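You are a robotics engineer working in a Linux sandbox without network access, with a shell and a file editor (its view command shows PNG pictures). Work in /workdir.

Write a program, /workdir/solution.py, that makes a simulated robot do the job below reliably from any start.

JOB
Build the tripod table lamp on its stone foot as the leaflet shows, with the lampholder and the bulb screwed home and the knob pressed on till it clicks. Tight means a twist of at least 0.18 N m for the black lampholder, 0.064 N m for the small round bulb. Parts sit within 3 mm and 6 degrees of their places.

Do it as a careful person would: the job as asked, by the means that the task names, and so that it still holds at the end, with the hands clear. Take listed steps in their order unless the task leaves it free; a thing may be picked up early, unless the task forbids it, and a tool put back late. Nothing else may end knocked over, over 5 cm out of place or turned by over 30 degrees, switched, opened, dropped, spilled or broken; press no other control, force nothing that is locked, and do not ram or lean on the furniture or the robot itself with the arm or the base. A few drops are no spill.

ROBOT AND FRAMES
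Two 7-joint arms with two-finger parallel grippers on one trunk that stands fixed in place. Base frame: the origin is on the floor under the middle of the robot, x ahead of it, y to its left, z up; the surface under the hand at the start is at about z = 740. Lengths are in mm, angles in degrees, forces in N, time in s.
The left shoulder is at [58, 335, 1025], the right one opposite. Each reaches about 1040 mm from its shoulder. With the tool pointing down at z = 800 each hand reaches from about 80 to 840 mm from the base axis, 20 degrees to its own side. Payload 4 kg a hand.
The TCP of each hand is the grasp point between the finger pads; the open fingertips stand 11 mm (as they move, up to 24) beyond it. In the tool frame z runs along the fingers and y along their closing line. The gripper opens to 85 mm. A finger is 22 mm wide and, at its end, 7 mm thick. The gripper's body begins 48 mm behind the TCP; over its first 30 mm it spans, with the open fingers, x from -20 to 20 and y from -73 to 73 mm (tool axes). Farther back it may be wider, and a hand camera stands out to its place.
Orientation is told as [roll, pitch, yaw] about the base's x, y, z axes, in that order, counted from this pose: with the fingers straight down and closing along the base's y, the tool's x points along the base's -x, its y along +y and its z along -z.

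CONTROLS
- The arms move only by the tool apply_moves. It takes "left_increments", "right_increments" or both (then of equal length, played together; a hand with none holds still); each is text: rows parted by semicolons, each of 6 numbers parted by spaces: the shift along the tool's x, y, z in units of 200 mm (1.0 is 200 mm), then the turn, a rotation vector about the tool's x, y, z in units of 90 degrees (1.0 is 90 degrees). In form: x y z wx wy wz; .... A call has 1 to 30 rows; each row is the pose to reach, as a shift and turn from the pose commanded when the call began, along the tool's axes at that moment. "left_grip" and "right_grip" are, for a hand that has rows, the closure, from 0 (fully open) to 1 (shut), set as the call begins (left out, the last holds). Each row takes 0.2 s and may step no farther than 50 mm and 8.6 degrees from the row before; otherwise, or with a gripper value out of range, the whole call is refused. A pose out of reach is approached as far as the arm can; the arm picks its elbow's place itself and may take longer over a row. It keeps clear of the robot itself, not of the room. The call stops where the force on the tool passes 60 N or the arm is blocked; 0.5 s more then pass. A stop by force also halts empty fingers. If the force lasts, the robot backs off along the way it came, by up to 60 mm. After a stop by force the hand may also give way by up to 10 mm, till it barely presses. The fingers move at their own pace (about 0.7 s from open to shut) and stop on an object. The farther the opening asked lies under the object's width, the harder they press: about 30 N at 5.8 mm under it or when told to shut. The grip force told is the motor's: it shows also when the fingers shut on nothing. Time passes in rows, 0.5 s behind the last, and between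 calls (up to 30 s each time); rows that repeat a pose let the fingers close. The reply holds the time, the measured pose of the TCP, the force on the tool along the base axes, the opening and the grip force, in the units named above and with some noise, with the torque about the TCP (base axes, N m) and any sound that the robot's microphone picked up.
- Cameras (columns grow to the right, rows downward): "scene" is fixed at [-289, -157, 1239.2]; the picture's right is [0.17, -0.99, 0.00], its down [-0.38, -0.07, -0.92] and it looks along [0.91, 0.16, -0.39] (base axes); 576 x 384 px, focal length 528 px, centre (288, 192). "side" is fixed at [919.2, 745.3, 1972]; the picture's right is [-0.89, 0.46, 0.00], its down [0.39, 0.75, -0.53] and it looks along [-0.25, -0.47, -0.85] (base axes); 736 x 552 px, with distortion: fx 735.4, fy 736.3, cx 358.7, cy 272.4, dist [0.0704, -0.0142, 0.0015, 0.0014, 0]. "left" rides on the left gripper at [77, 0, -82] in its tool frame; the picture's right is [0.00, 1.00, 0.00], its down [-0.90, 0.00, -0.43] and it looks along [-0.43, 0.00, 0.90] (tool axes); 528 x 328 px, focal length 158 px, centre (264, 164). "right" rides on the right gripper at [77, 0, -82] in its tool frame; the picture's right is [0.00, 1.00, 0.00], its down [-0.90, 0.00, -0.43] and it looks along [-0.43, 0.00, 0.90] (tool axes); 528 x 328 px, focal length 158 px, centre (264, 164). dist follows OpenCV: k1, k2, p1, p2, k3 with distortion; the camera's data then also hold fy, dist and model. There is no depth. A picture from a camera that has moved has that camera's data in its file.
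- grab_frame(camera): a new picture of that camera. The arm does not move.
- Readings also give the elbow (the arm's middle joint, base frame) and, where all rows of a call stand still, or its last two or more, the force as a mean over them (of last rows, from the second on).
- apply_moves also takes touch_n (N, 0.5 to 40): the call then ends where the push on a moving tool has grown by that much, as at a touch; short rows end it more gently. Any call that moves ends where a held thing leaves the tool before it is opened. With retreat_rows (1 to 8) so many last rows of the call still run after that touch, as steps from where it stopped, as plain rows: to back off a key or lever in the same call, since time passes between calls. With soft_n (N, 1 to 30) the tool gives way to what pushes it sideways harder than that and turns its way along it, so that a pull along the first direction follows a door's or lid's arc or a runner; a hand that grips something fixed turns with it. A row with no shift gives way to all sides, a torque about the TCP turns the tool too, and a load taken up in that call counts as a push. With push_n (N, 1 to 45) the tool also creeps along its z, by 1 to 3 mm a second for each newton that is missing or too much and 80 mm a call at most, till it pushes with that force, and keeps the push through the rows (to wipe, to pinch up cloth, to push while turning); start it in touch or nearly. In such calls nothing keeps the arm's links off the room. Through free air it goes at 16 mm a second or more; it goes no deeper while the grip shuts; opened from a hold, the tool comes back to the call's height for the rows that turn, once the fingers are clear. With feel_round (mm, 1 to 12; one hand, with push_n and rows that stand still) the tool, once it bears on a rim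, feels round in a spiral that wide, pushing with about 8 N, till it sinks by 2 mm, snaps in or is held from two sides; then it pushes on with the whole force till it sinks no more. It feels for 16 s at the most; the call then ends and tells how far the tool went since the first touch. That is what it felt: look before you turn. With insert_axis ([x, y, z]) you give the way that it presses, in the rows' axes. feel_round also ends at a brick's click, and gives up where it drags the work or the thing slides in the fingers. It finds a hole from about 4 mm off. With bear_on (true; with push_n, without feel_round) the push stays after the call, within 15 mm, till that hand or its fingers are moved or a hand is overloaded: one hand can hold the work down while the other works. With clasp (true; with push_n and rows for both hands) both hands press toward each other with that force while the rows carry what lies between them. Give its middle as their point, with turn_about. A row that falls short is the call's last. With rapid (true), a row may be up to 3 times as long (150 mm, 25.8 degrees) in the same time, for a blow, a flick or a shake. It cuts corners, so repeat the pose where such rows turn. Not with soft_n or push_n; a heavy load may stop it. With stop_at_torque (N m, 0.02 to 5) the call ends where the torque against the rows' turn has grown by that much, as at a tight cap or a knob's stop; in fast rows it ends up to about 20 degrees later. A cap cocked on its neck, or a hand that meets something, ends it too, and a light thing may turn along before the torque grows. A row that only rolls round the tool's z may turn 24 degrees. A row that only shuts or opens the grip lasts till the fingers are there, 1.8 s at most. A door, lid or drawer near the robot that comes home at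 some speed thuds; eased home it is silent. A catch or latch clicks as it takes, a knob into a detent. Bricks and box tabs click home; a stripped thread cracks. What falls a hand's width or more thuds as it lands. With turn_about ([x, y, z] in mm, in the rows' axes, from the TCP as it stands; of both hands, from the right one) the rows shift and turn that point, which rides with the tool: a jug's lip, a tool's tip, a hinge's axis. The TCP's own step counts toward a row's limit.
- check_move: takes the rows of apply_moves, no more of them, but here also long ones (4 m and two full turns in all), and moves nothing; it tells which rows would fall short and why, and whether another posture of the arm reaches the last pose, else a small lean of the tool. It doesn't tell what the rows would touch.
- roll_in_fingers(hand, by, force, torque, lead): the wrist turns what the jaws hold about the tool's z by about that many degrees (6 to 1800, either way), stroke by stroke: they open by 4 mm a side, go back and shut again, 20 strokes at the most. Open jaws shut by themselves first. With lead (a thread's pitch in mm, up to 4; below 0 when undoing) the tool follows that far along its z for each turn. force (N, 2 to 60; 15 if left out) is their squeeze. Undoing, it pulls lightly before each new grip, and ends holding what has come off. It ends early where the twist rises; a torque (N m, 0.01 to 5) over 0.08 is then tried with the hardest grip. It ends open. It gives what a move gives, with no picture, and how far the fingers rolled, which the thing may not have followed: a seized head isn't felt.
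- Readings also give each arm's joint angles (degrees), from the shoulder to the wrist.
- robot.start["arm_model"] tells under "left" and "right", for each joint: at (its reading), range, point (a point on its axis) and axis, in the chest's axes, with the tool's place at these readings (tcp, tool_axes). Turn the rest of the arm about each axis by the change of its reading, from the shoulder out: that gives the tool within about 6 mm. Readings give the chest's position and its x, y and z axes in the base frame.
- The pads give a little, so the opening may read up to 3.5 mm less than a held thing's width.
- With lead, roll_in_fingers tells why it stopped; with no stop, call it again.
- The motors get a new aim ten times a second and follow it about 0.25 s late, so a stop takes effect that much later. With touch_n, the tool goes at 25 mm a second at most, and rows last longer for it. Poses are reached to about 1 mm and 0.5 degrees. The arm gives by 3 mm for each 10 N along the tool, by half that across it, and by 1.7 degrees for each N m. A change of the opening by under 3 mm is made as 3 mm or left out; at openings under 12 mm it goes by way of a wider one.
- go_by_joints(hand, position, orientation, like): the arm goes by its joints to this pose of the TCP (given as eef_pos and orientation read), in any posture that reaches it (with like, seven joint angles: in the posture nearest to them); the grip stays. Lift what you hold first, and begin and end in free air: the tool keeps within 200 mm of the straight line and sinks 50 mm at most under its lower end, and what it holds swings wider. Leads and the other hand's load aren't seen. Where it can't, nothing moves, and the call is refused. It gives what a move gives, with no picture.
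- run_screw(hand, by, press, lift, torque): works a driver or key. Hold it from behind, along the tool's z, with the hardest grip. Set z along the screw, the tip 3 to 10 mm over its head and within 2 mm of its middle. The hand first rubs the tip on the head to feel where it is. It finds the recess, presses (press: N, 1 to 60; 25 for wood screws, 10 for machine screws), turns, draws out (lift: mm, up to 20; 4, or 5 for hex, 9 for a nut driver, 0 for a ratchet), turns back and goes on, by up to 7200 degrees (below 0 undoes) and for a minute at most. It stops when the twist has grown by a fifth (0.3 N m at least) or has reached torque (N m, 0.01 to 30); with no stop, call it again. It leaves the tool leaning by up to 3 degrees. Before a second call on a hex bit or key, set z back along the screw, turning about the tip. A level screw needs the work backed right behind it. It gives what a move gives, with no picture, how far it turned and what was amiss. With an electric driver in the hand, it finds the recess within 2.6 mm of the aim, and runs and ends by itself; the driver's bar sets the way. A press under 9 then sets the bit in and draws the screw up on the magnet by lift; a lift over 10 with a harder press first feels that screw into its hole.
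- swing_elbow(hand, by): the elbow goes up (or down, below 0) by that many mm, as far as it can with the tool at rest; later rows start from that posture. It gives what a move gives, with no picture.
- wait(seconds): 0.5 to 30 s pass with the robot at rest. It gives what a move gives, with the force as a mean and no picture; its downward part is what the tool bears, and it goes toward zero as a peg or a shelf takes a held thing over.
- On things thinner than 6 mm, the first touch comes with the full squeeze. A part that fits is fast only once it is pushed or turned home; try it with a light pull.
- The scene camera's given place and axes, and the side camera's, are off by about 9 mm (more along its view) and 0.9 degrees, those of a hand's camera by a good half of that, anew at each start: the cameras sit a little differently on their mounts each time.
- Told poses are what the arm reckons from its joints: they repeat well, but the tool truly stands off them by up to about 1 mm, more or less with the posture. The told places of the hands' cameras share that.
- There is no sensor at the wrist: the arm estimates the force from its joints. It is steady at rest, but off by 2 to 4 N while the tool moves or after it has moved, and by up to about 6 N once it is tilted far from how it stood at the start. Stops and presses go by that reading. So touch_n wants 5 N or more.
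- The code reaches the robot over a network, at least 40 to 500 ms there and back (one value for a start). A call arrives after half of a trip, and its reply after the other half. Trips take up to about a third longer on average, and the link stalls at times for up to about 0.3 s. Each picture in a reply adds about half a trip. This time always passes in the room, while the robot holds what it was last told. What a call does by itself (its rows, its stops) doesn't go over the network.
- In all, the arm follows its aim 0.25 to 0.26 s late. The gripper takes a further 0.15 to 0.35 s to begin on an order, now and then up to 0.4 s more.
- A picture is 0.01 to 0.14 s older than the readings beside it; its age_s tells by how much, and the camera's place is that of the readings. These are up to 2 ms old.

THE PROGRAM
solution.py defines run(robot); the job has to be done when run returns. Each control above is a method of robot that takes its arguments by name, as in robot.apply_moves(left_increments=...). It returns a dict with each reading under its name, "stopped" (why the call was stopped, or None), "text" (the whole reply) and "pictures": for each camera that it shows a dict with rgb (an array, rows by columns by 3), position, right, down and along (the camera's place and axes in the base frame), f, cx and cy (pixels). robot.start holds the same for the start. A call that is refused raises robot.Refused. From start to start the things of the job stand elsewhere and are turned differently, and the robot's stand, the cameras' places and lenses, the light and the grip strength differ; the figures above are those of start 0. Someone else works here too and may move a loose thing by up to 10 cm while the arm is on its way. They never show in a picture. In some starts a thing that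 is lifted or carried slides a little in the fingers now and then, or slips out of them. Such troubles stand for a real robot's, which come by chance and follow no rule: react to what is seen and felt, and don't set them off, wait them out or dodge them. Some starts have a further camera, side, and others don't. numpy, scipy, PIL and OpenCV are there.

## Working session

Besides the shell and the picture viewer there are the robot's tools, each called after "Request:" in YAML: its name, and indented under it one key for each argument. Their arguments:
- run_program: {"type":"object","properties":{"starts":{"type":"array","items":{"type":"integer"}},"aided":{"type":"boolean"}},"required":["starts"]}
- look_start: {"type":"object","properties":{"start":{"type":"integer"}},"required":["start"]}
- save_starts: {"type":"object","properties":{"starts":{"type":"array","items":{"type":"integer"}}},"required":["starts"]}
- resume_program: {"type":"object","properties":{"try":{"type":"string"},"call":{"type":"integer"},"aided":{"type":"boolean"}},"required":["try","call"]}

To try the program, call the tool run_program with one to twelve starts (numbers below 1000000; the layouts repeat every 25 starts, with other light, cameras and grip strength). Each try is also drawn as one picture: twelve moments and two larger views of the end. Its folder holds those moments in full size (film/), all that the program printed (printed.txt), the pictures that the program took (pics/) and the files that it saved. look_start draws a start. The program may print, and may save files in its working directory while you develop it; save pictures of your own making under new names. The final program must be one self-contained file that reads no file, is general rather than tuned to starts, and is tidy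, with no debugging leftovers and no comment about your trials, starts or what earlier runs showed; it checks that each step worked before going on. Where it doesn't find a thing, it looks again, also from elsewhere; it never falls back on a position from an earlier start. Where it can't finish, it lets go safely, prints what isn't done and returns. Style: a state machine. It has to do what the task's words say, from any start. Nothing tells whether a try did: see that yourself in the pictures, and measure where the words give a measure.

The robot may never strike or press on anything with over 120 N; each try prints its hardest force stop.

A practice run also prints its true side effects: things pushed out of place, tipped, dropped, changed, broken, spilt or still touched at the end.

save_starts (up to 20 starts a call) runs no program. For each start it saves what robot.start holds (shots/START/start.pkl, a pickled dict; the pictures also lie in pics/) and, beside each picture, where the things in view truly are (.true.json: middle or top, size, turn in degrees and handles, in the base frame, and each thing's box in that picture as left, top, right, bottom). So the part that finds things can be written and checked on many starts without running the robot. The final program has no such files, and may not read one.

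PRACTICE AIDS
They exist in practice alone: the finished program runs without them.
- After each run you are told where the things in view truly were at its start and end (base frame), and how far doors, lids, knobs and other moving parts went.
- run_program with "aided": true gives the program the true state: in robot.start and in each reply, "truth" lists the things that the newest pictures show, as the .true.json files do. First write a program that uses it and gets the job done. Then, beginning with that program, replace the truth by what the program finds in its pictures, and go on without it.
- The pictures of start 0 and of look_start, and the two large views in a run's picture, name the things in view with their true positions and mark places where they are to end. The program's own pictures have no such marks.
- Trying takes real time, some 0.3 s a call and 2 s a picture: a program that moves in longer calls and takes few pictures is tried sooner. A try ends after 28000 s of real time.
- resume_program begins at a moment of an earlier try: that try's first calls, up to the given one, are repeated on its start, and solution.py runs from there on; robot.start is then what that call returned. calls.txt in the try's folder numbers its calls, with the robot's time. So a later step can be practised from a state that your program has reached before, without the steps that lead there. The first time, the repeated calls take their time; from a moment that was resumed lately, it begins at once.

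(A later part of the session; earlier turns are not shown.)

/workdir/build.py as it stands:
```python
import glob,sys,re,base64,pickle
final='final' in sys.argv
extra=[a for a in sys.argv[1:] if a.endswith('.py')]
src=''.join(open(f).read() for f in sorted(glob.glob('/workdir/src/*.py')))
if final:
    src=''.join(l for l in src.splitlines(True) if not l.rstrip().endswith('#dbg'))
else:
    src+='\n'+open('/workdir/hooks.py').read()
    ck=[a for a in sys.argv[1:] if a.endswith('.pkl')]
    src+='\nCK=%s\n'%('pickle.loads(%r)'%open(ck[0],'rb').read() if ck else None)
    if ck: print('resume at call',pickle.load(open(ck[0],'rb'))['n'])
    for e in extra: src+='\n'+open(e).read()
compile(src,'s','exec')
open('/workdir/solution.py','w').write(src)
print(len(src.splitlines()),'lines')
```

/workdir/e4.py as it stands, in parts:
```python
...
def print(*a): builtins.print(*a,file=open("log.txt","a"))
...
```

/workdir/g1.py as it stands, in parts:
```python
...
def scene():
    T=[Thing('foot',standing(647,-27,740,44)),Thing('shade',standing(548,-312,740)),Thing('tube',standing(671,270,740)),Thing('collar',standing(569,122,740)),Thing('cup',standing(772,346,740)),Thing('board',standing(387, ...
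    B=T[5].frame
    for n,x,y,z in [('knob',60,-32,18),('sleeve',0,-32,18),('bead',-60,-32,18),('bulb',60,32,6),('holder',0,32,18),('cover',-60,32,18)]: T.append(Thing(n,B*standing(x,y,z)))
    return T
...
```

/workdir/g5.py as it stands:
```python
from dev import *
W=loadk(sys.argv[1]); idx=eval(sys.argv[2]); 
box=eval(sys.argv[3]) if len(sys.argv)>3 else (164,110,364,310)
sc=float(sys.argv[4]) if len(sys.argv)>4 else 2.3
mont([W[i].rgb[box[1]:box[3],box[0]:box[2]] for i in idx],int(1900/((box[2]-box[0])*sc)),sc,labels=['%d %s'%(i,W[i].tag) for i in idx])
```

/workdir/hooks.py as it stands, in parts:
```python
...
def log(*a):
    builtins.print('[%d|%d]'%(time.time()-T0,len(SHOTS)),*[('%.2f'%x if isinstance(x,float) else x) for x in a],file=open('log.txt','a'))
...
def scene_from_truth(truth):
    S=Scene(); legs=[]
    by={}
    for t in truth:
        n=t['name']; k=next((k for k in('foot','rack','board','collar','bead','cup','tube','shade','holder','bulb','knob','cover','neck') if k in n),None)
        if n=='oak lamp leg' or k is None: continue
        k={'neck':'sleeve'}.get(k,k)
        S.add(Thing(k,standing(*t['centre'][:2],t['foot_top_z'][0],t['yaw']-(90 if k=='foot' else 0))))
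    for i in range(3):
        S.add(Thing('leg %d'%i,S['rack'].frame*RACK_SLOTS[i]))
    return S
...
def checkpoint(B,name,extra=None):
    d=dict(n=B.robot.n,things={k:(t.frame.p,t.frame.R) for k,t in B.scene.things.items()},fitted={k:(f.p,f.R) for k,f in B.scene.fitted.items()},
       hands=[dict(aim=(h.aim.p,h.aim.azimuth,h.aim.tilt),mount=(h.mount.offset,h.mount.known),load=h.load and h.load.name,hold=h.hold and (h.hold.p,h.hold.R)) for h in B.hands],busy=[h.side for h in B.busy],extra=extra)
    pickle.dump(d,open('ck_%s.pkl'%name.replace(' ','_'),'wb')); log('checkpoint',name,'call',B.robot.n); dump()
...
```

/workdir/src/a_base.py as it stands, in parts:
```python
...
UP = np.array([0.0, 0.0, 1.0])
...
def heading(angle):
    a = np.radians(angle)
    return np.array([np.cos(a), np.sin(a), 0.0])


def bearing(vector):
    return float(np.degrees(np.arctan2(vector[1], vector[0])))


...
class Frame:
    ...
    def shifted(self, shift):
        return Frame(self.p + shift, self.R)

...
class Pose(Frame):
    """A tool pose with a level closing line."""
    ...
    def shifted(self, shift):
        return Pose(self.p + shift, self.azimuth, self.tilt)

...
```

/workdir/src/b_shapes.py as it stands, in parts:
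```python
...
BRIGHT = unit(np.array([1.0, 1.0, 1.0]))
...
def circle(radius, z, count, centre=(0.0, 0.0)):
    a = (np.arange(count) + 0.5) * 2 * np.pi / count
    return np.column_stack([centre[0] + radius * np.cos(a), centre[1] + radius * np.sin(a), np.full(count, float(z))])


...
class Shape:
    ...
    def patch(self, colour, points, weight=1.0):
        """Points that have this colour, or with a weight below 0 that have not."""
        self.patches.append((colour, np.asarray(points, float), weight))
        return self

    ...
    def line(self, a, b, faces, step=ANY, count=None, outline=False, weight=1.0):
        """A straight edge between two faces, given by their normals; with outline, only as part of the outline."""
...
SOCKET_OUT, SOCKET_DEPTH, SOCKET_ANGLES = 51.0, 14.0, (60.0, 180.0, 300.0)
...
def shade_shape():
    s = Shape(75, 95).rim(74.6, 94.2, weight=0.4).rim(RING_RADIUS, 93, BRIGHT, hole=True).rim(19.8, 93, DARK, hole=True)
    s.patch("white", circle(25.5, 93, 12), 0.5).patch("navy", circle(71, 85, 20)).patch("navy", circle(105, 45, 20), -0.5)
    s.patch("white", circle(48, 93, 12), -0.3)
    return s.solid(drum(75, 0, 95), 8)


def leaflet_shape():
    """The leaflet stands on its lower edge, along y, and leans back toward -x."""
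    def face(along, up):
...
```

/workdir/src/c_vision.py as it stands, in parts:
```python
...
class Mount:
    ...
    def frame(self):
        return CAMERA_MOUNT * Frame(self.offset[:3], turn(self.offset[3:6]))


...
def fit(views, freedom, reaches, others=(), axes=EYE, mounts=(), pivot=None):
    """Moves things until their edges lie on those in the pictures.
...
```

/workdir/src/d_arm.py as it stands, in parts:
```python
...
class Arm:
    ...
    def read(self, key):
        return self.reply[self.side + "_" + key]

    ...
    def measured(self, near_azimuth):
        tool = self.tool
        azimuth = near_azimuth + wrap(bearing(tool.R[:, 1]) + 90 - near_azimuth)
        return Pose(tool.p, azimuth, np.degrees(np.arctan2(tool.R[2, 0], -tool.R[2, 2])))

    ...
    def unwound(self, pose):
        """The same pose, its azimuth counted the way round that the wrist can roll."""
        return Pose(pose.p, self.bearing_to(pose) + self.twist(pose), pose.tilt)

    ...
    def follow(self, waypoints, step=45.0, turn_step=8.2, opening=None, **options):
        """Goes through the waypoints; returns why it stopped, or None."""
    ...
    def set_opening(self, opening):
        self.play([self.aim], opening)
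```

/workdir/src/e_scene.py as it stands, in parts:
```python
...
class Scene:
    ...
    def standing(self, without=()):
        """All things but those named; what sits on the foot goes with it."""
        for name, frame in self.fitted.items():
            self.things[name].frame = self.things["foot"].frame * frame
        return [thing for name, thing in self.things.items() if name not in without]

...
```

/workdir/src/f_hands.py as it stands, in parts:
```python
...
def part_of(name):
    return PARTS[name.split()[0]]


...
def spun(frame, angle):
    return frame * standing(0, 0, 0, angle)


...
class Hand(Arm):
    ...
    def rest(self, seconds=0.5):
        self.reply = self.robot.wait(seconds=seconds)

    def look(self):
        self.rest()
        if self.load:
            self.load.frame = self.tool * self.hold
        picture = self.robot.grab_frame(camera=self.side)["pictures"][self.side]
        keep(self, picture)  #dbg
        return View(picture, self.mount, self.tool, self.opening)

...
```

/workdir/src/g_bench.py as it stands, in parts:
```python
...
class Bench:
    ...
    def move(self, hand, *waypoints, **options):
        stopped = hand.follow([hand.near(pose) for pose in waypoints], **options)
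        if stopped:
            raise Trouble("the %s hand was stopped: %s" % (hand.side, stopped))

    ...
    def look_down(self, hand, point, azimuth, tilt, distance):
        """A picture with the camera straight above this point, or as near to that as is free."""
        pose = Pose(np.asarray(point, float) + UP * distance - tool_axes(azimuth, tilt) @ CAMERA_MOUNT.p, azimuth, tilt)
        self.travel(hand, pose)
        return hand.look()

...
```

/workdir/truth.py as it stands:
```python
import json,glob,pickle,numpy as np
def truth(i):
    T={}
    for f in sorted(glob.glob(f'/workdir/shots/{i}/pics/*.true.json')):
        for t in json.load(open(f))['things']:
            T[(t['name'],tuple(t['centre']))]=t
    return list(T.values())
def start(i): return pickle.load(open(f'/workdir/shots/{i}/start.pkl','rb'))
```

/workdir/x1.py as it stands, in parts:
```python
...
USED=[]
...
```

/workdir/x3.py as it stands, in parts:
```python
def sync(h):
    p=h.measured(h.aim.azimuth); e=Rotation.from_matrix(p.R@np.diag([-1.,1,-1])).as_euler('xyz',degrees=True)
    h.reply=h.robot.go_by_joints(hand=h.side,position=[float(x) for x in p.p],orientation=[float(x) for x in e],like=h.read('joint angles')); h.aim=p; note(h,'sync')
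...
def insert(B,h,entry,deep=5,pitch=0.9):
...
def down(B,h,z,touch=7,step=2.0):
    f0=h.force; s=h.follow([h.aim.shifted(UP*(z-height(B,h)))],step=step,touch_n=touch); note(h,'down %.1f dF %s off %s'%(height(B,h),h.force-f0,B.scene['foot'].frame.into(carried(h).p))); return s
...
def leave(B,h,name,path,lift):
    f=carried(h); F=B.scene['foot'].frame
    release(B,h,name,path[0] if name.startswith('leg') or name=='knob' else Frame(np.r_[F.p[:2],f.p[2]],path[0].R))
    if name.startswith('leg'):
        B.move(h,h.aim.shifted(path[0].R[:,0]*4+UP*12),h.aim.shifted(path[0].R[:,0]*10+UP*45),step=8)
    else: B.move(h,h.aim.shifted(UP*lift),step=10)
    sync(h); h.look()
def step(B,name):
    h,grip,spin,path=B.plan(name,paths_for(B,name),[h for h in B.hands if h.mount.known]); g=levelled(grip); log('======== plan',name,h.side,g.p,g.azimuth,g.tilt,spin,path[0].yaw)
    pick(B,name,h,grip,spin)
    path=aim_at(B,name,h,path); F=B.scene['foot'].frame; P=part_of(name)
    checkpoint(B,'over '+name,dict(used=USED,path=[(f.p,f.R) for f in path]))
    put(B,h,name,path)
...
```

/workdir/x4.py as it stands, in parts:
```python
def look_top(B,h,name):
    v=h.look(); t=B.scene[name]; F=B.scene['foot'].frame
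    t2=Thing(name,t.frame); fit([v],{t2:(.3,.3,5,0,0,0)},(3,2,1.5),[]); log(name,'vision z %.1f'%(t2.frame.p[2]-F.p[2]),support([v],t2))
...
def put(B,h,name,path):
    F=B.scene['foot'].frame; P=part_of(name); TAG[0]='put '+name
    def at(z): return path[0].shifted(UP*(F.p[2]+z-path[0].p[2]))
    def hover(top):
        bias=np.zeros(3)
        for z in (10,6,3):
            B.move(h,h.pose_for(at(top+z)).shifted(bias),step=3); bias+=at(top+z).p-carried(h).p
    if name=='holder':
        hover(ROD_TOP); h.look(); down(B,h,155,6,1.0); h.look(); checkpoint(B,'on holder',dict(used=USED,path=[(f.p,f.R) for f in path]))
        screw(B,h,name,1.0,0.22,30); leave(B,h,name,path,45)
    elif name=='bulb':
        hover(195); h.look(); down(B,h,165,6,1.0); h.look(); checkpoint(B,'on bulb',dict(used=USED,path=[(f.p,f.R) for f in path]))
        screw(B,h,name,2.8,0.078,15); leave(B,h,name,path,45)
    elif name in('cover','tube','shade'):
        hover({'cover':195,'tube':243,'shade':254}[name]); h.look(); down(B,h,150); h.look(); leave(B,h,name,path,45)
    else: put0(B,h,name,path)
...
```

```bash
cd /workdir; cat > lg.sh <<'EOF'
#!/bin/bash
sed 's/the force on the tool changed by as much as was asked; the commanded pose now lies on the row.s line, as far along as the tool got/TOUCH/; s/ J \[.*//' $1/log.txt | grep -v "${2:-at grip\|lifted\|checkpoint\|sync\|\] open}" | cut -c1-${3:-260}
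EOF
chmod +x lg.sh; ./lg.sh runs/017_start9 'at grip\|sync' 420
```

```text
[268|0] ======== plan holder right [ 0.    0.   40.51] 0.00 0.00 165.00 18.92
[273|2] holder seen [ 355.95 -148.56  757.5 ] [-0.05 -0.56 -0.5 ] [0. 0. 0.] (0.967741935483871, 62)
[277|4] shut right p [ 356.2 -148.8  798.1] d [ 0.25 -0.24  0.09] F [-0.9  0.  -0.7] op 25.20 g 37.60 stop None []
[279|4] lifted right p [ 356.1 -148.   822.7] d [ 0.15  0.56 -0.31] F [ 1.3 -1.1 -2.4] op 25.20 g 37.90 stop None []
[279|5] held [-0.34  0.03  0.05] [-0.01 -0.51  0.  ] (0.9523809523809523, 21)
[285|7] held [-0.48  0.14  0.75] [0.02 1.23 0.  ] (0.9342230224609374, 20)
[285|7] foot [ 641.24 -141.25  738.8 ] [-0.17 -0.95 -0.67] 0.00 (0.8581857681274414, 81)
[285|7] checkpoint over holder call 399
[291|8] down 166.2 dF [-1.9 -0.4  0.5] off [ -0.07   0.45 166.21] right p [ 641.1 -140.9  945.6] d [-0.64 -0.05  0.  ] F [-0.9 -0.9  0.1] op 23.90 g 38.10 stop stopped in row 9 (right hand): TOUCH []
[294|9] checkpoint on holder call 407
[337|9] roll 165.3 right p [ 640.9 -140.5  944.7] d [-0.84  0.35 -0.9 ] F [1.8 1.2 0. ] op 36.00 g 0.10 stop None []
[337|9] ['fingers rolled: 360.0', 'strokes: 4'] [-0.31, 0.25, 0.09]
[338|10] holder vision z 164.8 (0.7655943779718309, 42)
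[381|10] roll 163.9 right p [ 641.1 -140.7  943.3] d [ 0.2 -0.2 -1.4] F [0.  0.2 0.5] op 36.00 g 0.00 stop None []
[381|10] ['fingers rolled: 360.0', 'strokes: 4'] [-0.14, -0.07, -0.05]
[382|11] holder vision z 163.5 (0.7942840621584938, 42)
[428|11] roll 162.9 right p [ 641.5 -140.5  942.3] d [ 0.4  0.2 -1. ] F [ 0.7 -0.7 -0.6] op 36.00 g 0.00 stop None []
[428|11] ['fingers rolled: 360.0', 'strokes: 4'] [-0.05, 0.03, -0.03]
[429|12] holder vision z 162.4 (0.7869726158323742, 42)
[479|12] roll 162.0 right p [ 641.2 -140.4  941.4] d [-0.3  0.1 -0.9] F [1.  0.3 0.8] op 36.00 g 0.00 stop None []
[479|12] ['fingers rolled: 360.0', 'strokes: 4'] [-0.24, 0.11, 0.07]
[480|13] holder vision z 161.1 (0.8907826173873175, 42)
[508|13] roll 162.2 right p [ 640.9 -140.1  941.6] d [-0.3  0.3  0.2] F [ 0.3  1.2 -0.7] op 36.00 g 0.00 stop the twist at the wrist rose to the torque asked for []
[508|13] ['fingers rolled: 109.0', 'strokes: 3', 'stopped: the twist at the wrist rose to the torque asked for'] [-0.35, 0.08, -0.03]
[509|14] holder vision z 160.4 (0.7967048417954219, 42)
[509|14] open right p [ 640.9 -140.1  941.6] d [0. 0. 0.] F [ 0.3  1.2 -0.7] op 41.90 g 0.20 stop None []
[512|16] checkpoint holder call 429
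[512|16] ======== plan cover right [-4.44  0.   40.43] 0.00 25.00 240.00 18.92
[517|18] cover seen [ 396.92 -104.74  757.42] [ 0.26 -0.26 -0.19] [0. 0. 0.] (1.0, 94)
[521|20] shut right p [ 398.2 -108.4  797.5] d [-0.02  0.59 -0.36] F [-0.7  1.3  1.6] op 32.80 g 37.40 stop None []
[522|20] lifted right p [ 398.3 -109.3  822.6] d [ 0.08 -0.31 -0.26] F [-1.3 -0.5  1.2] op 32.80 g 38.00 stop None []
[523|21] held [ 0.12 -0.02 -0.1 ] [-0.   -0.54  0.  ] (0.875, 40)
[530|23] held [-0.11 -0.05  0.17] [-0.01 -0.74 -0.  ] (0.7540581369400025, 40)
[530|23] foot [ 639.72 -139.65  738.85] [-1.51  1.61  0.06] 2.03 (0.8948516976343442, 73)
[530|23] checkpoint over cover call 455
[535|24] down 195.0 dF [ 1.2 -0.1  1.4] off [ -0.11   0.26 194.98] right p [ 635.9 -140.8  973.9] d [-0.03 -0.11  0.  ] F [ 0.  -1.3  1.2] op 32.80 g 38.00 stop stopped in row 6 (right hand): TOUCH []
[539|25] open right p [ 636.1 -140.8  973.9] d [ 0.17 -0.11  0.  ] F [ 0.  -1.4  1. ] op 48.80 g 0.10 stop None []
[542|27] checkpoint cover call 470
[542|27] ======== plan bulb right [ 0.    0.   58.14] 0.00 0.00 165.00 20.95
[547|29] bulb seen [ 315.37 -192.44  746.46] [0.29 0.23 0.57] [0. 0. 0.] (1.0, 64)
[551|31] shut right p [ 315.3 -192.8  805. ] d [-0.07 -0.36  0.4 ] F [1.4 0.5 1. ] op 38.30 g 37.30 stop None []
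[552|31] lifted right p [ 315.3 -192.9  830.2] d [-0.07 -0.46  0.6 ] F [ 0.4 -1.5  0.9] op 38.30 g 37.00 stop None []
[553|32] held [-0.16 -0.04  0.37] [-0.01  0.13  0.  ] (0.8786313195662064, 22)
[561|34] held [-0.05 -0.1   0.24] [-0.04  0.04  0.  ] (0.8704434915022418, 22)
[561|34] foot [ 642.03 -139.9   738.65] [ 2.3  -0.26 -0.2 ] -2.26 (0.9675553035736083, 40)
[561|34] checkpoint over bulb call 498
[573|35] down 186.5 dF [ 0.4 -0.9 -0.1] off [ -1.34  -0.29 186.51] right p [ 640.6 -140.1  983.7] d [-1.   -0.28  0.  ] F [ 0.1 -1.6  1.1] op 38.30 g 37.30 stop stopped in row 17 (right hand): TOUCH []
[576|36] checkpoint on bulb call 506
[615|36] roll 185.0 right p [ 641.1 -139.8  982.2] d [-0.5   0.02 -1.5 ] F [ 0.3  0.4 -0.5] op 56.90 g 0.10 stop None []
[615|36] ['fingers rolled: 360.0', 'strokes: 4'] [-0.21, -0.01, -0.02]
[616|37] bulb vision z 183.8 (0.7998540651798248, 32)
[653|37] roll 183.3 right p [ 641.  -139.8  980.5] d [-0.1  0.  -1.7] F [1.  0.6 1.2] op 56.90 g 0.10 stop None []
[653|37] ['fingers rolled: 360.0', 'strokes: 4'] [-0.27, 0.08, 0.11]
[654|38] bulb vision z 180.7 (0.8479664468765259, 32)
[692|38] roll 182.1 right p [ 641.1 -140.1  979.3] d [ 0.1 -0.3 -1.2] F [-1.4  1.6 -0.3] op 56.90 g 0.20 stop the twist at the wrist rose to the torque asked for []
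[692|38] ['fingers rolled: 312.0', 'strokes: 4', 'stopped: the twist at the wrist rose to the torque asked for'] [-0.4, -0.34, 0.03]
[693|39] bulb vision z 178.3 (0.8077446496486664, 32)
[694|39] open right p [ 641.1 -140.2  979.3] d [ 0.  -0.1  0. ] F [-1.4  1.6 -0.3] op 56.90 g 0.00 stop None []
[696|41] checkpoint bulb call 522
[696|41] ======== plan tube right [-1.11  0.   88.29] 0.00 25.00 -60.00 18.69
[702|43] tube seen [772.8   68.27 740.02] [-0.48 -1.01  0.55] [0. 0. 0.] (0.9940476190476191, 168)
[707|45] shut right p [771.9  68.  827.8] d [ 0.12  0.15 -0.51] F [ 1.6 -1.3  0. ] op 55.60 g 37.90 stop None []
[708|45] lifted right p [771.6  67.7 854.2] d [-0.18 -0.15  0.89] F [ 0.4 -0.9 -0.3] op 55.60 g 37.70 stop None []
[709|46] held [-1.06 -0.05 -0.14] [-0.04 -0.86  0.  ] (0.7769247027447349, 76)
[716|48] held [-0.71 -0.16 -0.27] [-0.05 -0.65  0.  ] (0.6950616143879138, 76)
[716|48] foot [ 641.77 -140.58  738.67] [-0.26 -0.67  0.01] -0.00 (0.9406825218200683, 25)
[716|48] checkpoint over tube call 548
[731|49] down 161.7 dF [-2.8 -0.2  0.8] off [  0.    -0.2  161.75] right p [ 641.  -140.9  988.2] d [ 0.35 -0.42  0.  ] F [-1.4 -0.8  0.8] op 55.60 g 37.60 stop stopped in row 17 (right hand): TOUCH []
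[736|50] open right p [ 641.  -140.8  988.2] d [ 0.35 -0.32  0.  ] F [-1.  -0.6  0.6] op 78.50 g 0.10 stop None []
[738|52] checkpoint tube call 564
[738|52] ======== plan shade right [ -2.4    0.   104.07] 0.00 25.00 120.00 3.69
[742|54] shade seen [ 469.45 -283.35  740.21] [-0.29 -0.13 -0.43] [0. 0. 0.] (0.9878048780487805, 246)
[748|56] shut right p [ 470.5 -288.3  852.1] d [ 0.8  -2.56  7.82] F [-3.9 -4.1 18.3] op 59.60 g 37.80 stop None []
[749|56] Traceback (most recent call last):
  File "solution.py", line 1301, in run
    try: job(B,h)
         ~~~^^^^^
  File "solution.py", line 1333, in job
    if name not in B.scene.fitted: step(B,name); checkpoint(B,name,dict(used=USED))
                                   ~~~~^^^^^^^^
  File "solution.py", line 1265, in step
    pick(B,name,h,grip,spin)
    ~~~~^^^^^^^^^^^^^^^^^^^^
  File "solution.py", line 1204, in pick
    B.move(h,h.aim.shifted(UP*25),step=6); note(h,'lifted'); held(B,h)
    ~~~~~~^^^^^^^^^^^^^^^^^^^^^^^^^^^^^^^
  File "solution.py", line 1062, in move
    raise Trouble("the %s hand was stopped: %s" % (hand.side, stopped))
<run_path>.Trouble: the right hand was stopped: stopped in row 5 (right hand): the held thing left the tool; the commanded pose is now the measured one
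```

```bash
cd /workdir; python3 g5.py runs/017_start9 "[6,7,8,14,23,24,26,34,35,39,48,49,51,52,53,54]" "(144,70,384,310)" 1.95; cat runs/017_start9/printed.txt | head -5
```

```text
(no output)
```

View /workdir/tmp/m.png

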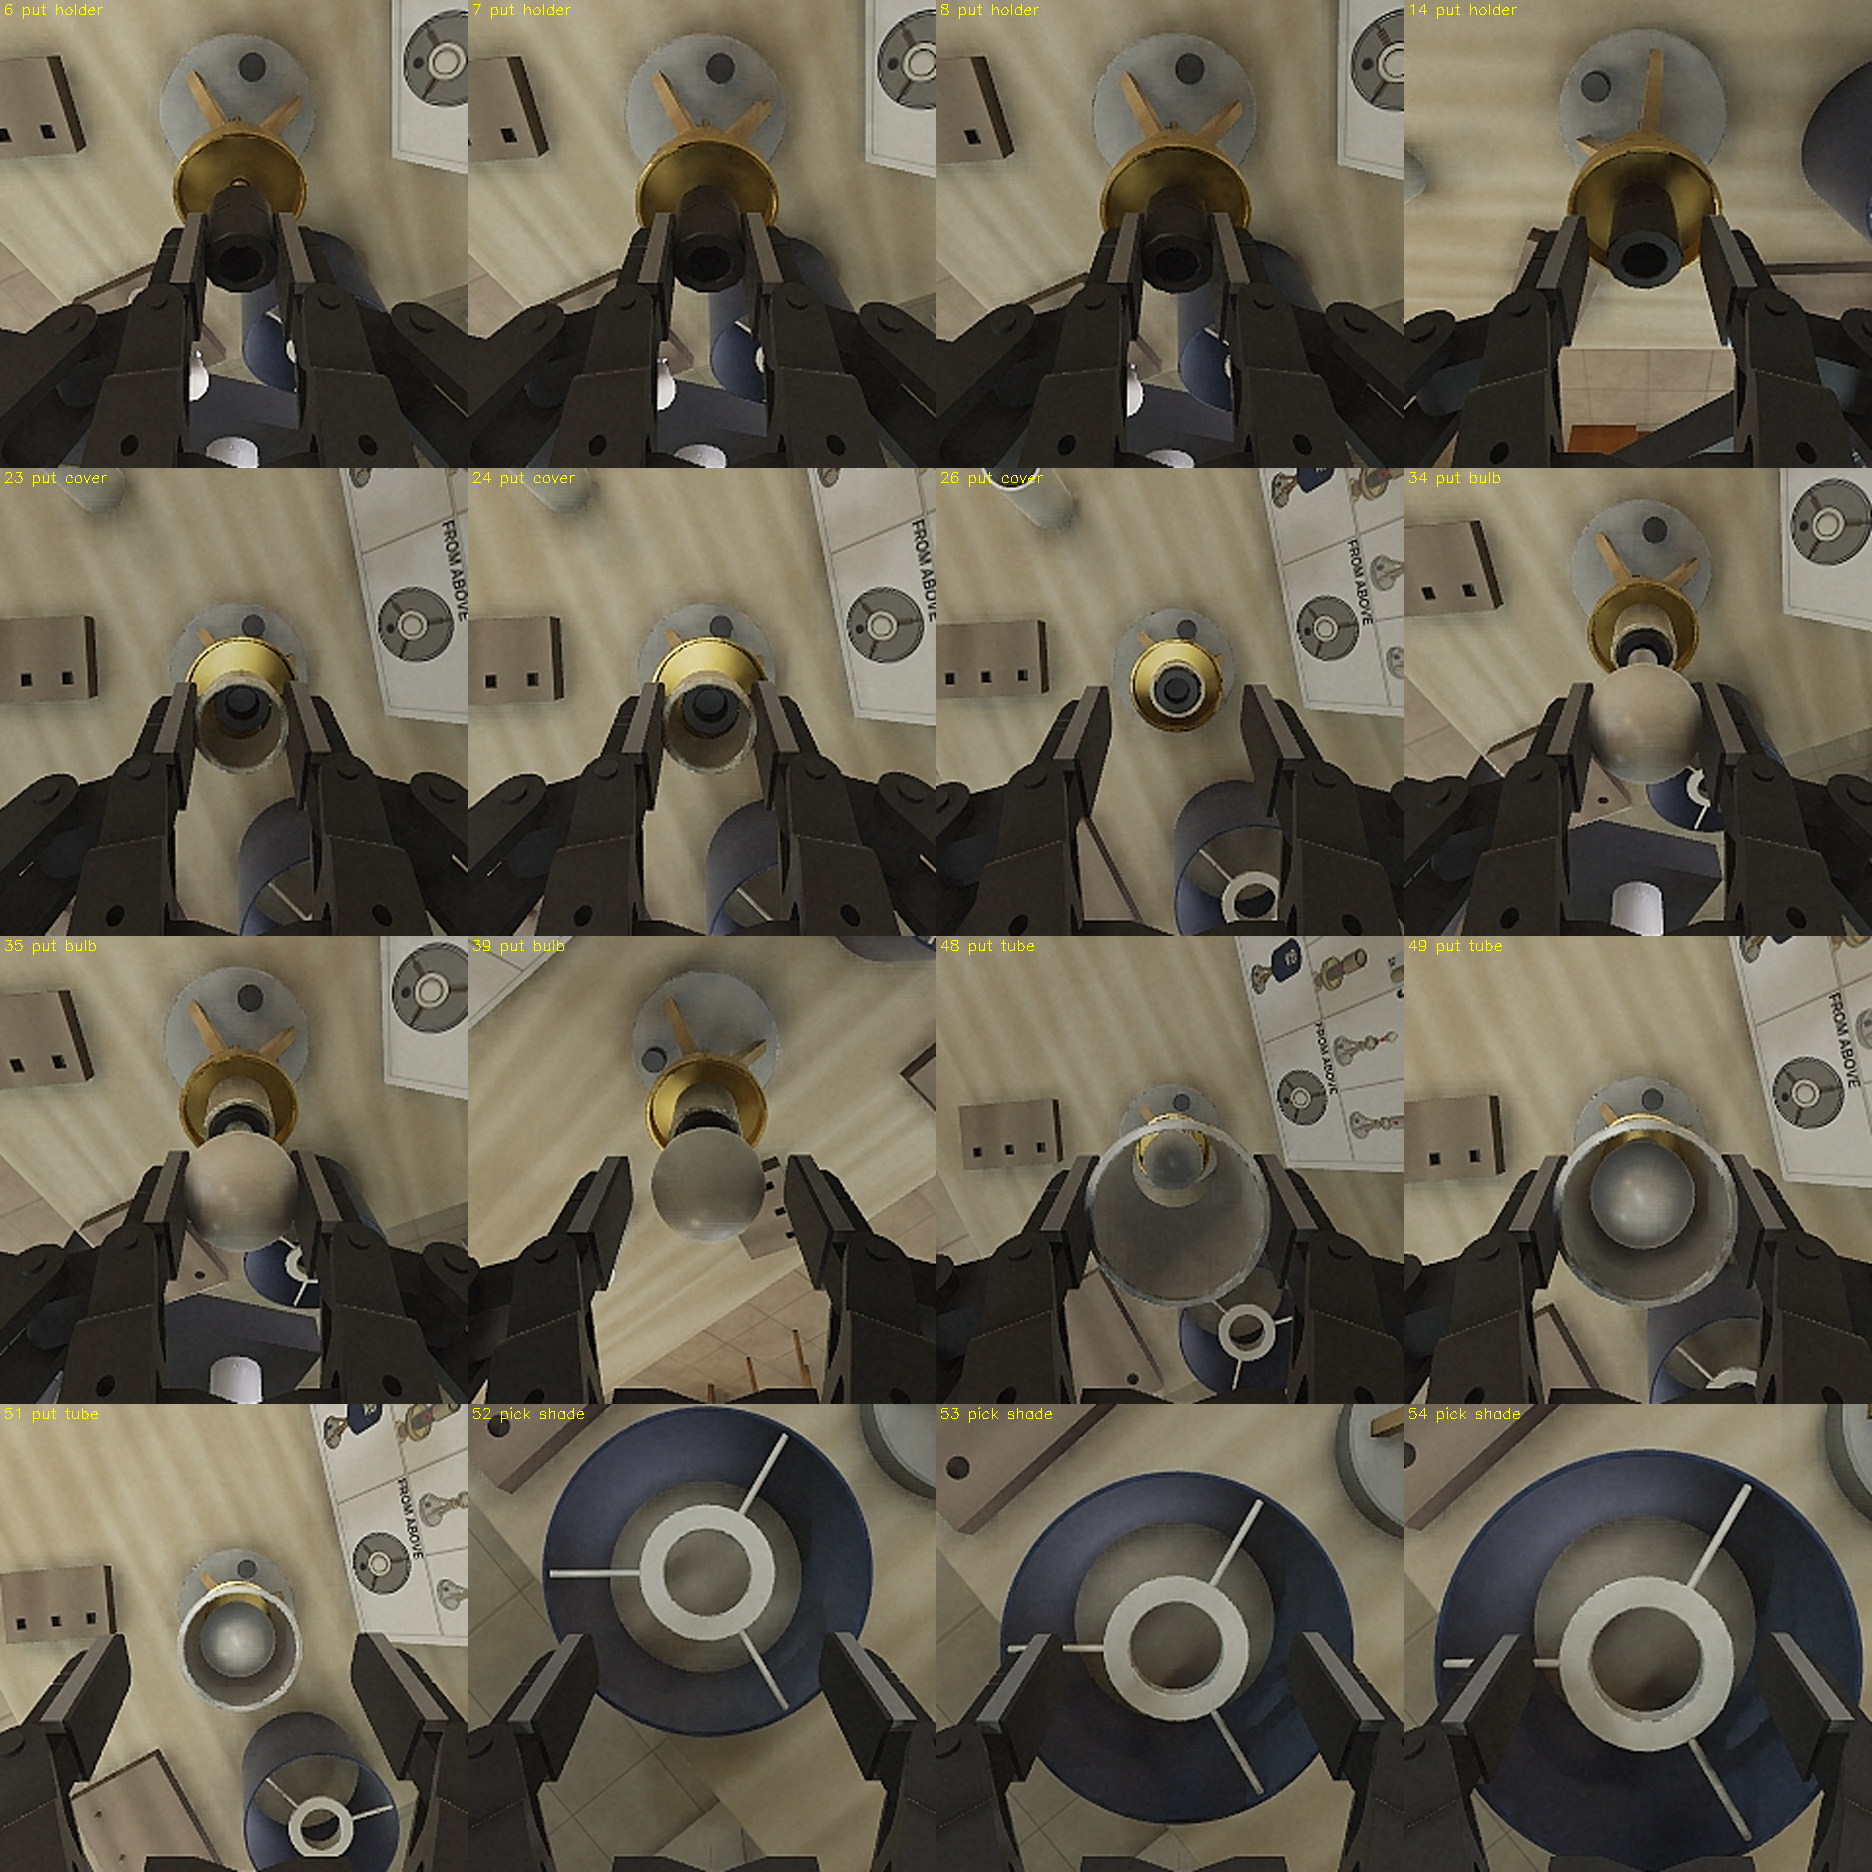

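```bash
cd /workdir; sed -n '1,3p;$p' runs/017_start9/calls.txt; grep -n 'roll_in' runs/017_start9/calls.txt | head -9; python3 - <<'EOF'
import sys; sys.path.insert(0,'/workdir')
from truth import *
print([ [t['foot_top_z'][0] for t in truth(i) if 'foot' in t['name']] for i in range(25)])
EOF
cat > x5.py <<'EOF'
def rolled(B,h,name,**k):
    h.reply=h.robot.roll_in_fingers(hand=h.side,**k); h.aim=h.measured(h.aim.azimuth)
    txt=[l for l in h.reply['text'].splitlines() if not l.startswith(('left_','right_','chest','t: ','left joints','right joints'))]
    v=h.look(); F=B.scene['foot']; fit([v],{F:(3,3,.1,0,0,10)},(3,2,1.5),B.scene.standing())
    log(k,txt,'az %.1f'%h.aim.azimuth,'op',h.opening,'foot',F.frame.p,F.frame.yaw); look_top(B,h,name)
def twist(B,h,by,n,**k):
    out=[]
    for i in range(n):
        h.follow([Pose(h.aim.p,h.aim.azimuth-by,0)]*1); h.rest(1.0); out.append(-h.read('torque')[2])
    return np.array(out)
def job(B,h):
    name='holder'
    B.move(h,h.aim.shifted(-UP*45),step=10); h.load=None
    for tq in (0.1,0.13,0.16,0.19,0.22,0.26):
        rolled(B,h,name,by=-20,force=40,torque=tq)
        if not h.reply['stopped']: break
    h.set_opening(42)
    for tq in (0.22,0.26,0.32,0.4,0.6):
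        rolled(B,h,name,by=90,force=30,torque=tq,lead=1.25)
    for tq in (0.16,0.19,0.22,0.26,0.32,0.4):
        rolled(B,h,name,by=-20,force=40,torque=tq)
        if not h.reply['stopped']: break
EOF
python3 build.py x1.py x3.py x4.py x5.py runs/017_start9/ck_holder.pkl
```

```text
1 1.3 s apply_moves
2 8.0 s apply_moves
3 13.6 s apply_moves
579 934.1 s apply_moves
408:408 530.7 s roll_in_fingers
411:411 565.9 s roll_in_fingers
414:414 601.8 s roll_in_fingers
417:417 637.2 s roll_in_fingers
420:420 656.1 s roll_in_fingers
507:507 784.0 s roll_in_fingers
510:510 820.1 s roll_in_fingers
513:513 854.6 s roll_in_fingers
[[740.0], [740.0], [740.0], [740.0], [740.0], [740.0], [740.0], [740.0], [740.0], [740.0], [740.0], [740.0], [740.0], [740.0], [740.0], [740.0], [740.0], [740.0], [740.0], [740.0], [740.0], [740.0], [740.0], [740.0], [740.0]]
resume at call 429
1356 lines
```

Request:
resume_program:
  try: "runs/017_start9"
  call: 429

```text
start 9: the program ran to its end; ended at 778 s after 37 calls; force stops 0; side effects: none; picture: runs/018_start9/film.png
truly, at the start (base frame, mm): stone lamp foot middle [641.0, -141.0, 825.0], turned 95.0 degrees; oak lamp leg middle [563.0, 107.0, 804.0], turned -157.0 degrees; oak lamp leg middle [579.0, 69.0, 804.0], turned -157.0 degrees; oak lamp leg middle [595.0, 30.0, 804.0], turned -157.0 degrees; brass leg collar middle [813.0, -47.0, 748.0], turned 53.0 degrees; walnut bead middle [350.0, -61.0, 766.0], turned -133.0 degrees; brass neck sleeve middle [309.0, -105.0, 766.0], turned -133.0 degrees; brass lamp cup middle [650.0, 247.0, 746.0], turned 12.0 degrees; cream cover sleeve middle [397.0, -104.0, 774.0], turned -133.0 degrees; opal diffuser tube middle [773.0, 69.0, 786.0], turned 82.0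 degrees; navy lampshade middle [469.0, -283.0, 787.0], turned -24.0 degrees; black lampholder middle [356.0, -148.0, 775.0], turned -133.0 degrees; small round bulb middle [315.0, -192.0, 779.0], turned -133.0 degrees; black dimmer knob middle [268.0, -149.0, 766.0], turned -133.0 degrees; leg rack middle [577.0, 67.0, 751.0], turned -157.0 degrees; lamp fittings board middle [332.0, -127.0, 753.0], turned -133.0 degrees
truly, at the end (base frame, mm): stone lamp foot middle [640.0, -139.0, 825.0], turned 39.0 degrees; oak lamp leg middle [621.0, -116.0, 805.0], turned 129.0 degrees; oak lamp leg middle [628.0, -168.0, 805.0], turned -111.0 degrees; oak lamp leg middle [670.0, -135.0, 805.0], turned 9.0 degrees; brass leg collar middle [640.0, -139.0, 857.0], turned -9.0 degrees; walnut bead middle [639.0, -139.0, 873.0], turned -145.0 degrees; brass neck sleeve middle [640.0, -140.0, 889.0], turned -134.0 degrees; brass lamp cup middle [639.0, -140.0, 903.0], turned -78.0 degrees; cream cover sleeve middle [397.0, -104.0, 774.0], turned -133.0 degrees; opal diffuser tube middle [773.0, 69.0, 786.0], turned 82.0 degrees; navy lampshade middle [469.0, -283.0, 787.0], turned -24.0 degrees; black lampholder middle [640.0, -139.0, 917.0], turned -3.0 degrees; small round bulb middle [315.0, -192.0, 779.0], turned -133.0 degrees; black dimmer knob middle [669.0, -176.0, 771.0], turned -21.0 degrees; leg rack middle [576.0, 67.0, 751.0], turned -157.0 degrees; lamp leaflet middle [880.0, -275.0, 873.0], turned -149.0 degrees
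```

```bash
cd /workdir; ./lg.sh runs/018_start9 'at grip\|sync' 420
```

```text
[251|1] {'by': -20, 'force': 40, 'torque': 0.1} ['fingers rolled: -1.0', 'strokes: 2', 'stopped: the twist at the wrist rose to the torque asked for'] az -43.0 op 37.30 foot [ 641.91 -140.17  738.8 ] 4.08
[252|2] holder vision z 161.5 (0.7306684563799603, 41)
[267|3] {'by': 90, 'force': 30, 'torque': 0.22, 'lead': 1.25} ['fingers rolled: 2.0', 'strokes: 2', 'stopped: the twist at the wrist rose to the torque asked for'] az -50.5 op 36.00 foot [ 641.86 -139.86  738.8 ] 4.08
[268|4] holder vision z 160.9 (0.7676264286041259, 42)
[284|5] {'by': 90, 'force': 30, 'torque': 0.26, 'lead': 1.25} ['fingers rolled: 2.0', 'strokes: 2', 'stopped: the twist at the wrist rose to the torque asked for'] az -60.4 op 36.00 foot [ 641.81 -140.03  738.8 ] 4.08
[285|6] holder vision z 161.0 (0.825449845849014, 41)
[301|7] {'by': 90, 'force': 30, 'torque': 0.32, 'lead': 1.25} ['fingers rolled: 2.0', 'strokes: 2', 'stopped: the twist at the wrist rose to the torque asked for'] az -73.4 op 36.00 foot [ 641.69 -139.65  738.8 ] 4.08
[302|8] holder vision z 161.0 (0.8609243892488027, 42)
[323|9] {'by': 90, 'force': 30, 'torque': 0.4, 'lead': 1.25} ['fingers rolled: 1.0', 'strokes: 2', 'stopped: the twist at the wrist rose to the torque asked for'] az -87.7 op 36.00 foot [ 641.9  -138.68  738.8 ] 4.08
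[324|10] holder vision z 160.5 (0.8147518180665516, 42)
[348|11] {'by': 90, 'force': 30, 'torque': 0.6, 'lead': 1.25} ['fingers rolled: 90.0', 'strokes: 2'] az -116.9 op 36.00 foot [ 640.71 -138.79  738.8 ] 3.00
[349|12] holder vision z 159.4 (0.8610409603562467, 43)
[368|13] {'by': -20, 'force': 40, 'torque': 0.16} ['fingers rolled: 0.0', 'strokes: 2', 'stopped: the twist at the wrist rose to the torque asked for'] az -116.5 op 36.00 foot [ 639.31 -139.01  738.8 ] 3.14
[369|14] holder vision z 160.0 (0.9084713691888853, 43)
```

```bash
cd /workdir; python3 - <<'EOF'
s=open('src/b_shapes.py').read()
s=s.replace('''    s.patch("white", circle(48, 93, 12), -0.3)
    return s''','''    s.patch("white", circle(48, 93, 12), -0.3)
    for angle in SOCKET_ANGLES:
        for side in (-1, 1):
            ends = standing(0, 0, 0, angle).out([(x, 1.5 * side, 91.5) for x in (33, 73)])
            s.line(*ends, [heading(angle + 90 * side) + UP, heading(angle + 90 * side) - 0.5 * UP], BRIGHT, weight=0.5)
    return s''')
open('src/b_shapes.py','w').write(s)
s=open('hooks.py').read()
s=s.replace("(90 if k=='foot' else 0)","(90 if k in('foot','shade') else 0)")
open('hooks.py','w').write(s)
EOF
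cat > x5.py <<'EOF'
def rolled(B,h,name,**k):
    h.reply=h.robot.roll_in_fingers(hand=h.side,**k); h.aim=h.measured(h.aim.azimuth); st=h.reply['stopped']
    txt=[l for l in h.reply['text'].splitlines() if not l.startswith(('left_','right_','chest','t: ','left joints','right joints'))]
    log(k,txt,'az %.1f'%h.aim.azimuth,'op',h.opening); return st
def undo(B,h,name,tqs):
    for tq in tqs:
        if not rolled(B,h,name,by=-12,force=30,torque=tq): break
    h.set_opening(part_of(name).wide)
def screw(B,h,name,lead,torque,force):
    rolled(B,h,name,by=1500,force=20,torque=0.1,lead=2.8); look_top(B,h,name)
    undo(B,h,name,(0.05,0.064,0.078,0.09,0.1,0.12,0.14))
    rolled(B,h,name,by=180,force=20,torque=0.079,lead=2.8)
    undo(B,h,name,(0.05,0.064,0.078,0.09,0.1,0.12,0.14))
    for tq in (0.1,0.13,0.16,0.2): rolled(B,h,name,by=90,force=20,torque=tq,lead=2.8)
    h.aim=h.unwound(h.aim)
def job(B,h):
    name='holder'; B.scene['shade'].frame=spun(B.scene['shade'].frame,-90)
    B.move(h,h.aim.shifted(-UP*45),step=10); h.load=None
    undo(B,h,name,(0.13,0.16,0.19,0.22,0.26))
    rolled(B,h,name,by=90,force=30,torque=0.3,lead=1.25)
    undo(B,h,name,(0.16,0.19,0.22,0.26,0.3,0.35))
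    rolled(B,h,name,by=90,force=30,torque=0.3,lead=1.25)
    B.move(h,h.aim.shifted(UP*45),step=10); sync(h)
    for name in ['cover','bulb','tube','shade']:
        if name not in B.scene.fitted: step(B,name); checkpoint(B,name,dict(used=USED))
    for a in (-60,0,60): B.look_down(h,B.scene['foot'].frame.p+(-150,0,100),a+bearing(B.scene['foot'].frame.p-h.shoulder),55,300)
EOF
python3 - <<'EOF'
s=open('/workdir/x4.py').read()
s=s.replace('''        hover({'cover':195,'tube':243,'shade':254}[name]); h.look(); down(B,h,150); h.look(); leave(B,h,name,path,45)''','''        if name=='cover': insert(B,h,at(194.4),deep=7)
        else: hover({'tube':243,'shade':175}[name]) if name=='tube' else (hover(254),down(B,h,190,7,4),hover(170))
        h.look(); down(B,h,150); h.look(); leave(B,h,name,path,45)''')
open('/workdir/x4.py','w').write(s)
EOF
python3 build.py x1.py x3.py x4.py x5.py runs/017_start9/ck_holder.pkl
```

```text
resume at call 429
1366 lines
```

Request:
resume_program:
  try: "runs/017_start9"
  call: 429

```text
start 9: the program ran to its end; ended at 1104 s after 183 calls; force stops 0; side effects: tl shade is still touched; picture: runs/019_start9/film.png
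truly, at the start (base frame, mm): stone lamp foot middle [641.0, -141.0, 825.0], turned 95.0 degrees; oak lamp leg middle [563.0, 107.0, 804.0], turned -157.0 degrees; oak lamp leg middle [579.0, 69.0, 804.0], turned -157.0 degrees; oak lamp leg middle [595.0, 30.0, 804.0], turned -157.0 degrees; brass leg collar middle [813.0, -47.0, 748.0], turned 53.0 degrees; walnut bead middle [350.0, -61.0, 766.0], turned -133.0 degrees; brass neck sleeve middle [309.0, -105.0, 766.0], turned -133.0 degrees; brass lamp cup middle [650.0, 247.0, 746.0], turned 12.0 degrees; cream cover sleeve middle [397.0, -104.0, 774.0], turned -133.0 degrees; opal diffuser tube middle [773.0, 69.0, 786.0], turned 82.0 degrees; navy lampshade middle [469.0, -283.0, 787.0], turned -24.0 degrees; black lampholder middle [356.0, -148.0, 775.0], turned -133.0 degrees; small round bulb middle [315.0, -192.0, 779.0], turned -133.0 degrees; black dimmer knob middle [268.0, -149.0, 766.0], turned -133.0 degrees; leg rack middle [577.0, 67.0, 751.0], turned -157.0 degrees; lamp fittings board middle [332.0, -127.0, 753.0], turned -133.0 degrees
truly, at the end (base frame, mm): stone lamp foot middle [641.0, -140.0, 825.0], turned 93.0 degrees; oak lamp leg middle [610.0, -142.0, 805.0], turned -176.0 degrees; oak lamp leg middle [657.0, -166.0, 805.0], turned -57.0 degrees; oak lamp leg middle [655.0, -113.0, 805.0], turned 64.0 degrees; brass leg collar middle [641.0, -140.0, 857.0], turned 48.0 degrees; walnut bead middle [640.0, -140.0, 873.0], turned -87.0 degrees; brass neck sleeve middle [641.0, -140.0, 889.0], turned -74.0 degrees; brass lamp cup middle [641.0, -140.0, 904.0], turned -17.0 degrees; cream cover sleeve middle [642.0, -140.0, 916.0], turned 137.0 degrees; opal diffuser tube middle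 [639.0, -144.0, 952.0], turned 77.0 degrees; navy lampshade middle [641.0, -139.0, 965.0], turned 91.0 degrees; black lampholder middle [641.0, -140.0, 917.0], turned 66.0 degrees; small round bulb middle [641.0, -140.0, 950.0], turned -173.0 degrees; black dimmer knob middle [688.0, -137.0, 771.0], turned 33.0 degrees; lamp leaflet middle [880.0, -275.0, 873.0], turned -149.0 degrees; leg rack middle [576.0, 67.0, 751.0], turned -157.0 degrees
```

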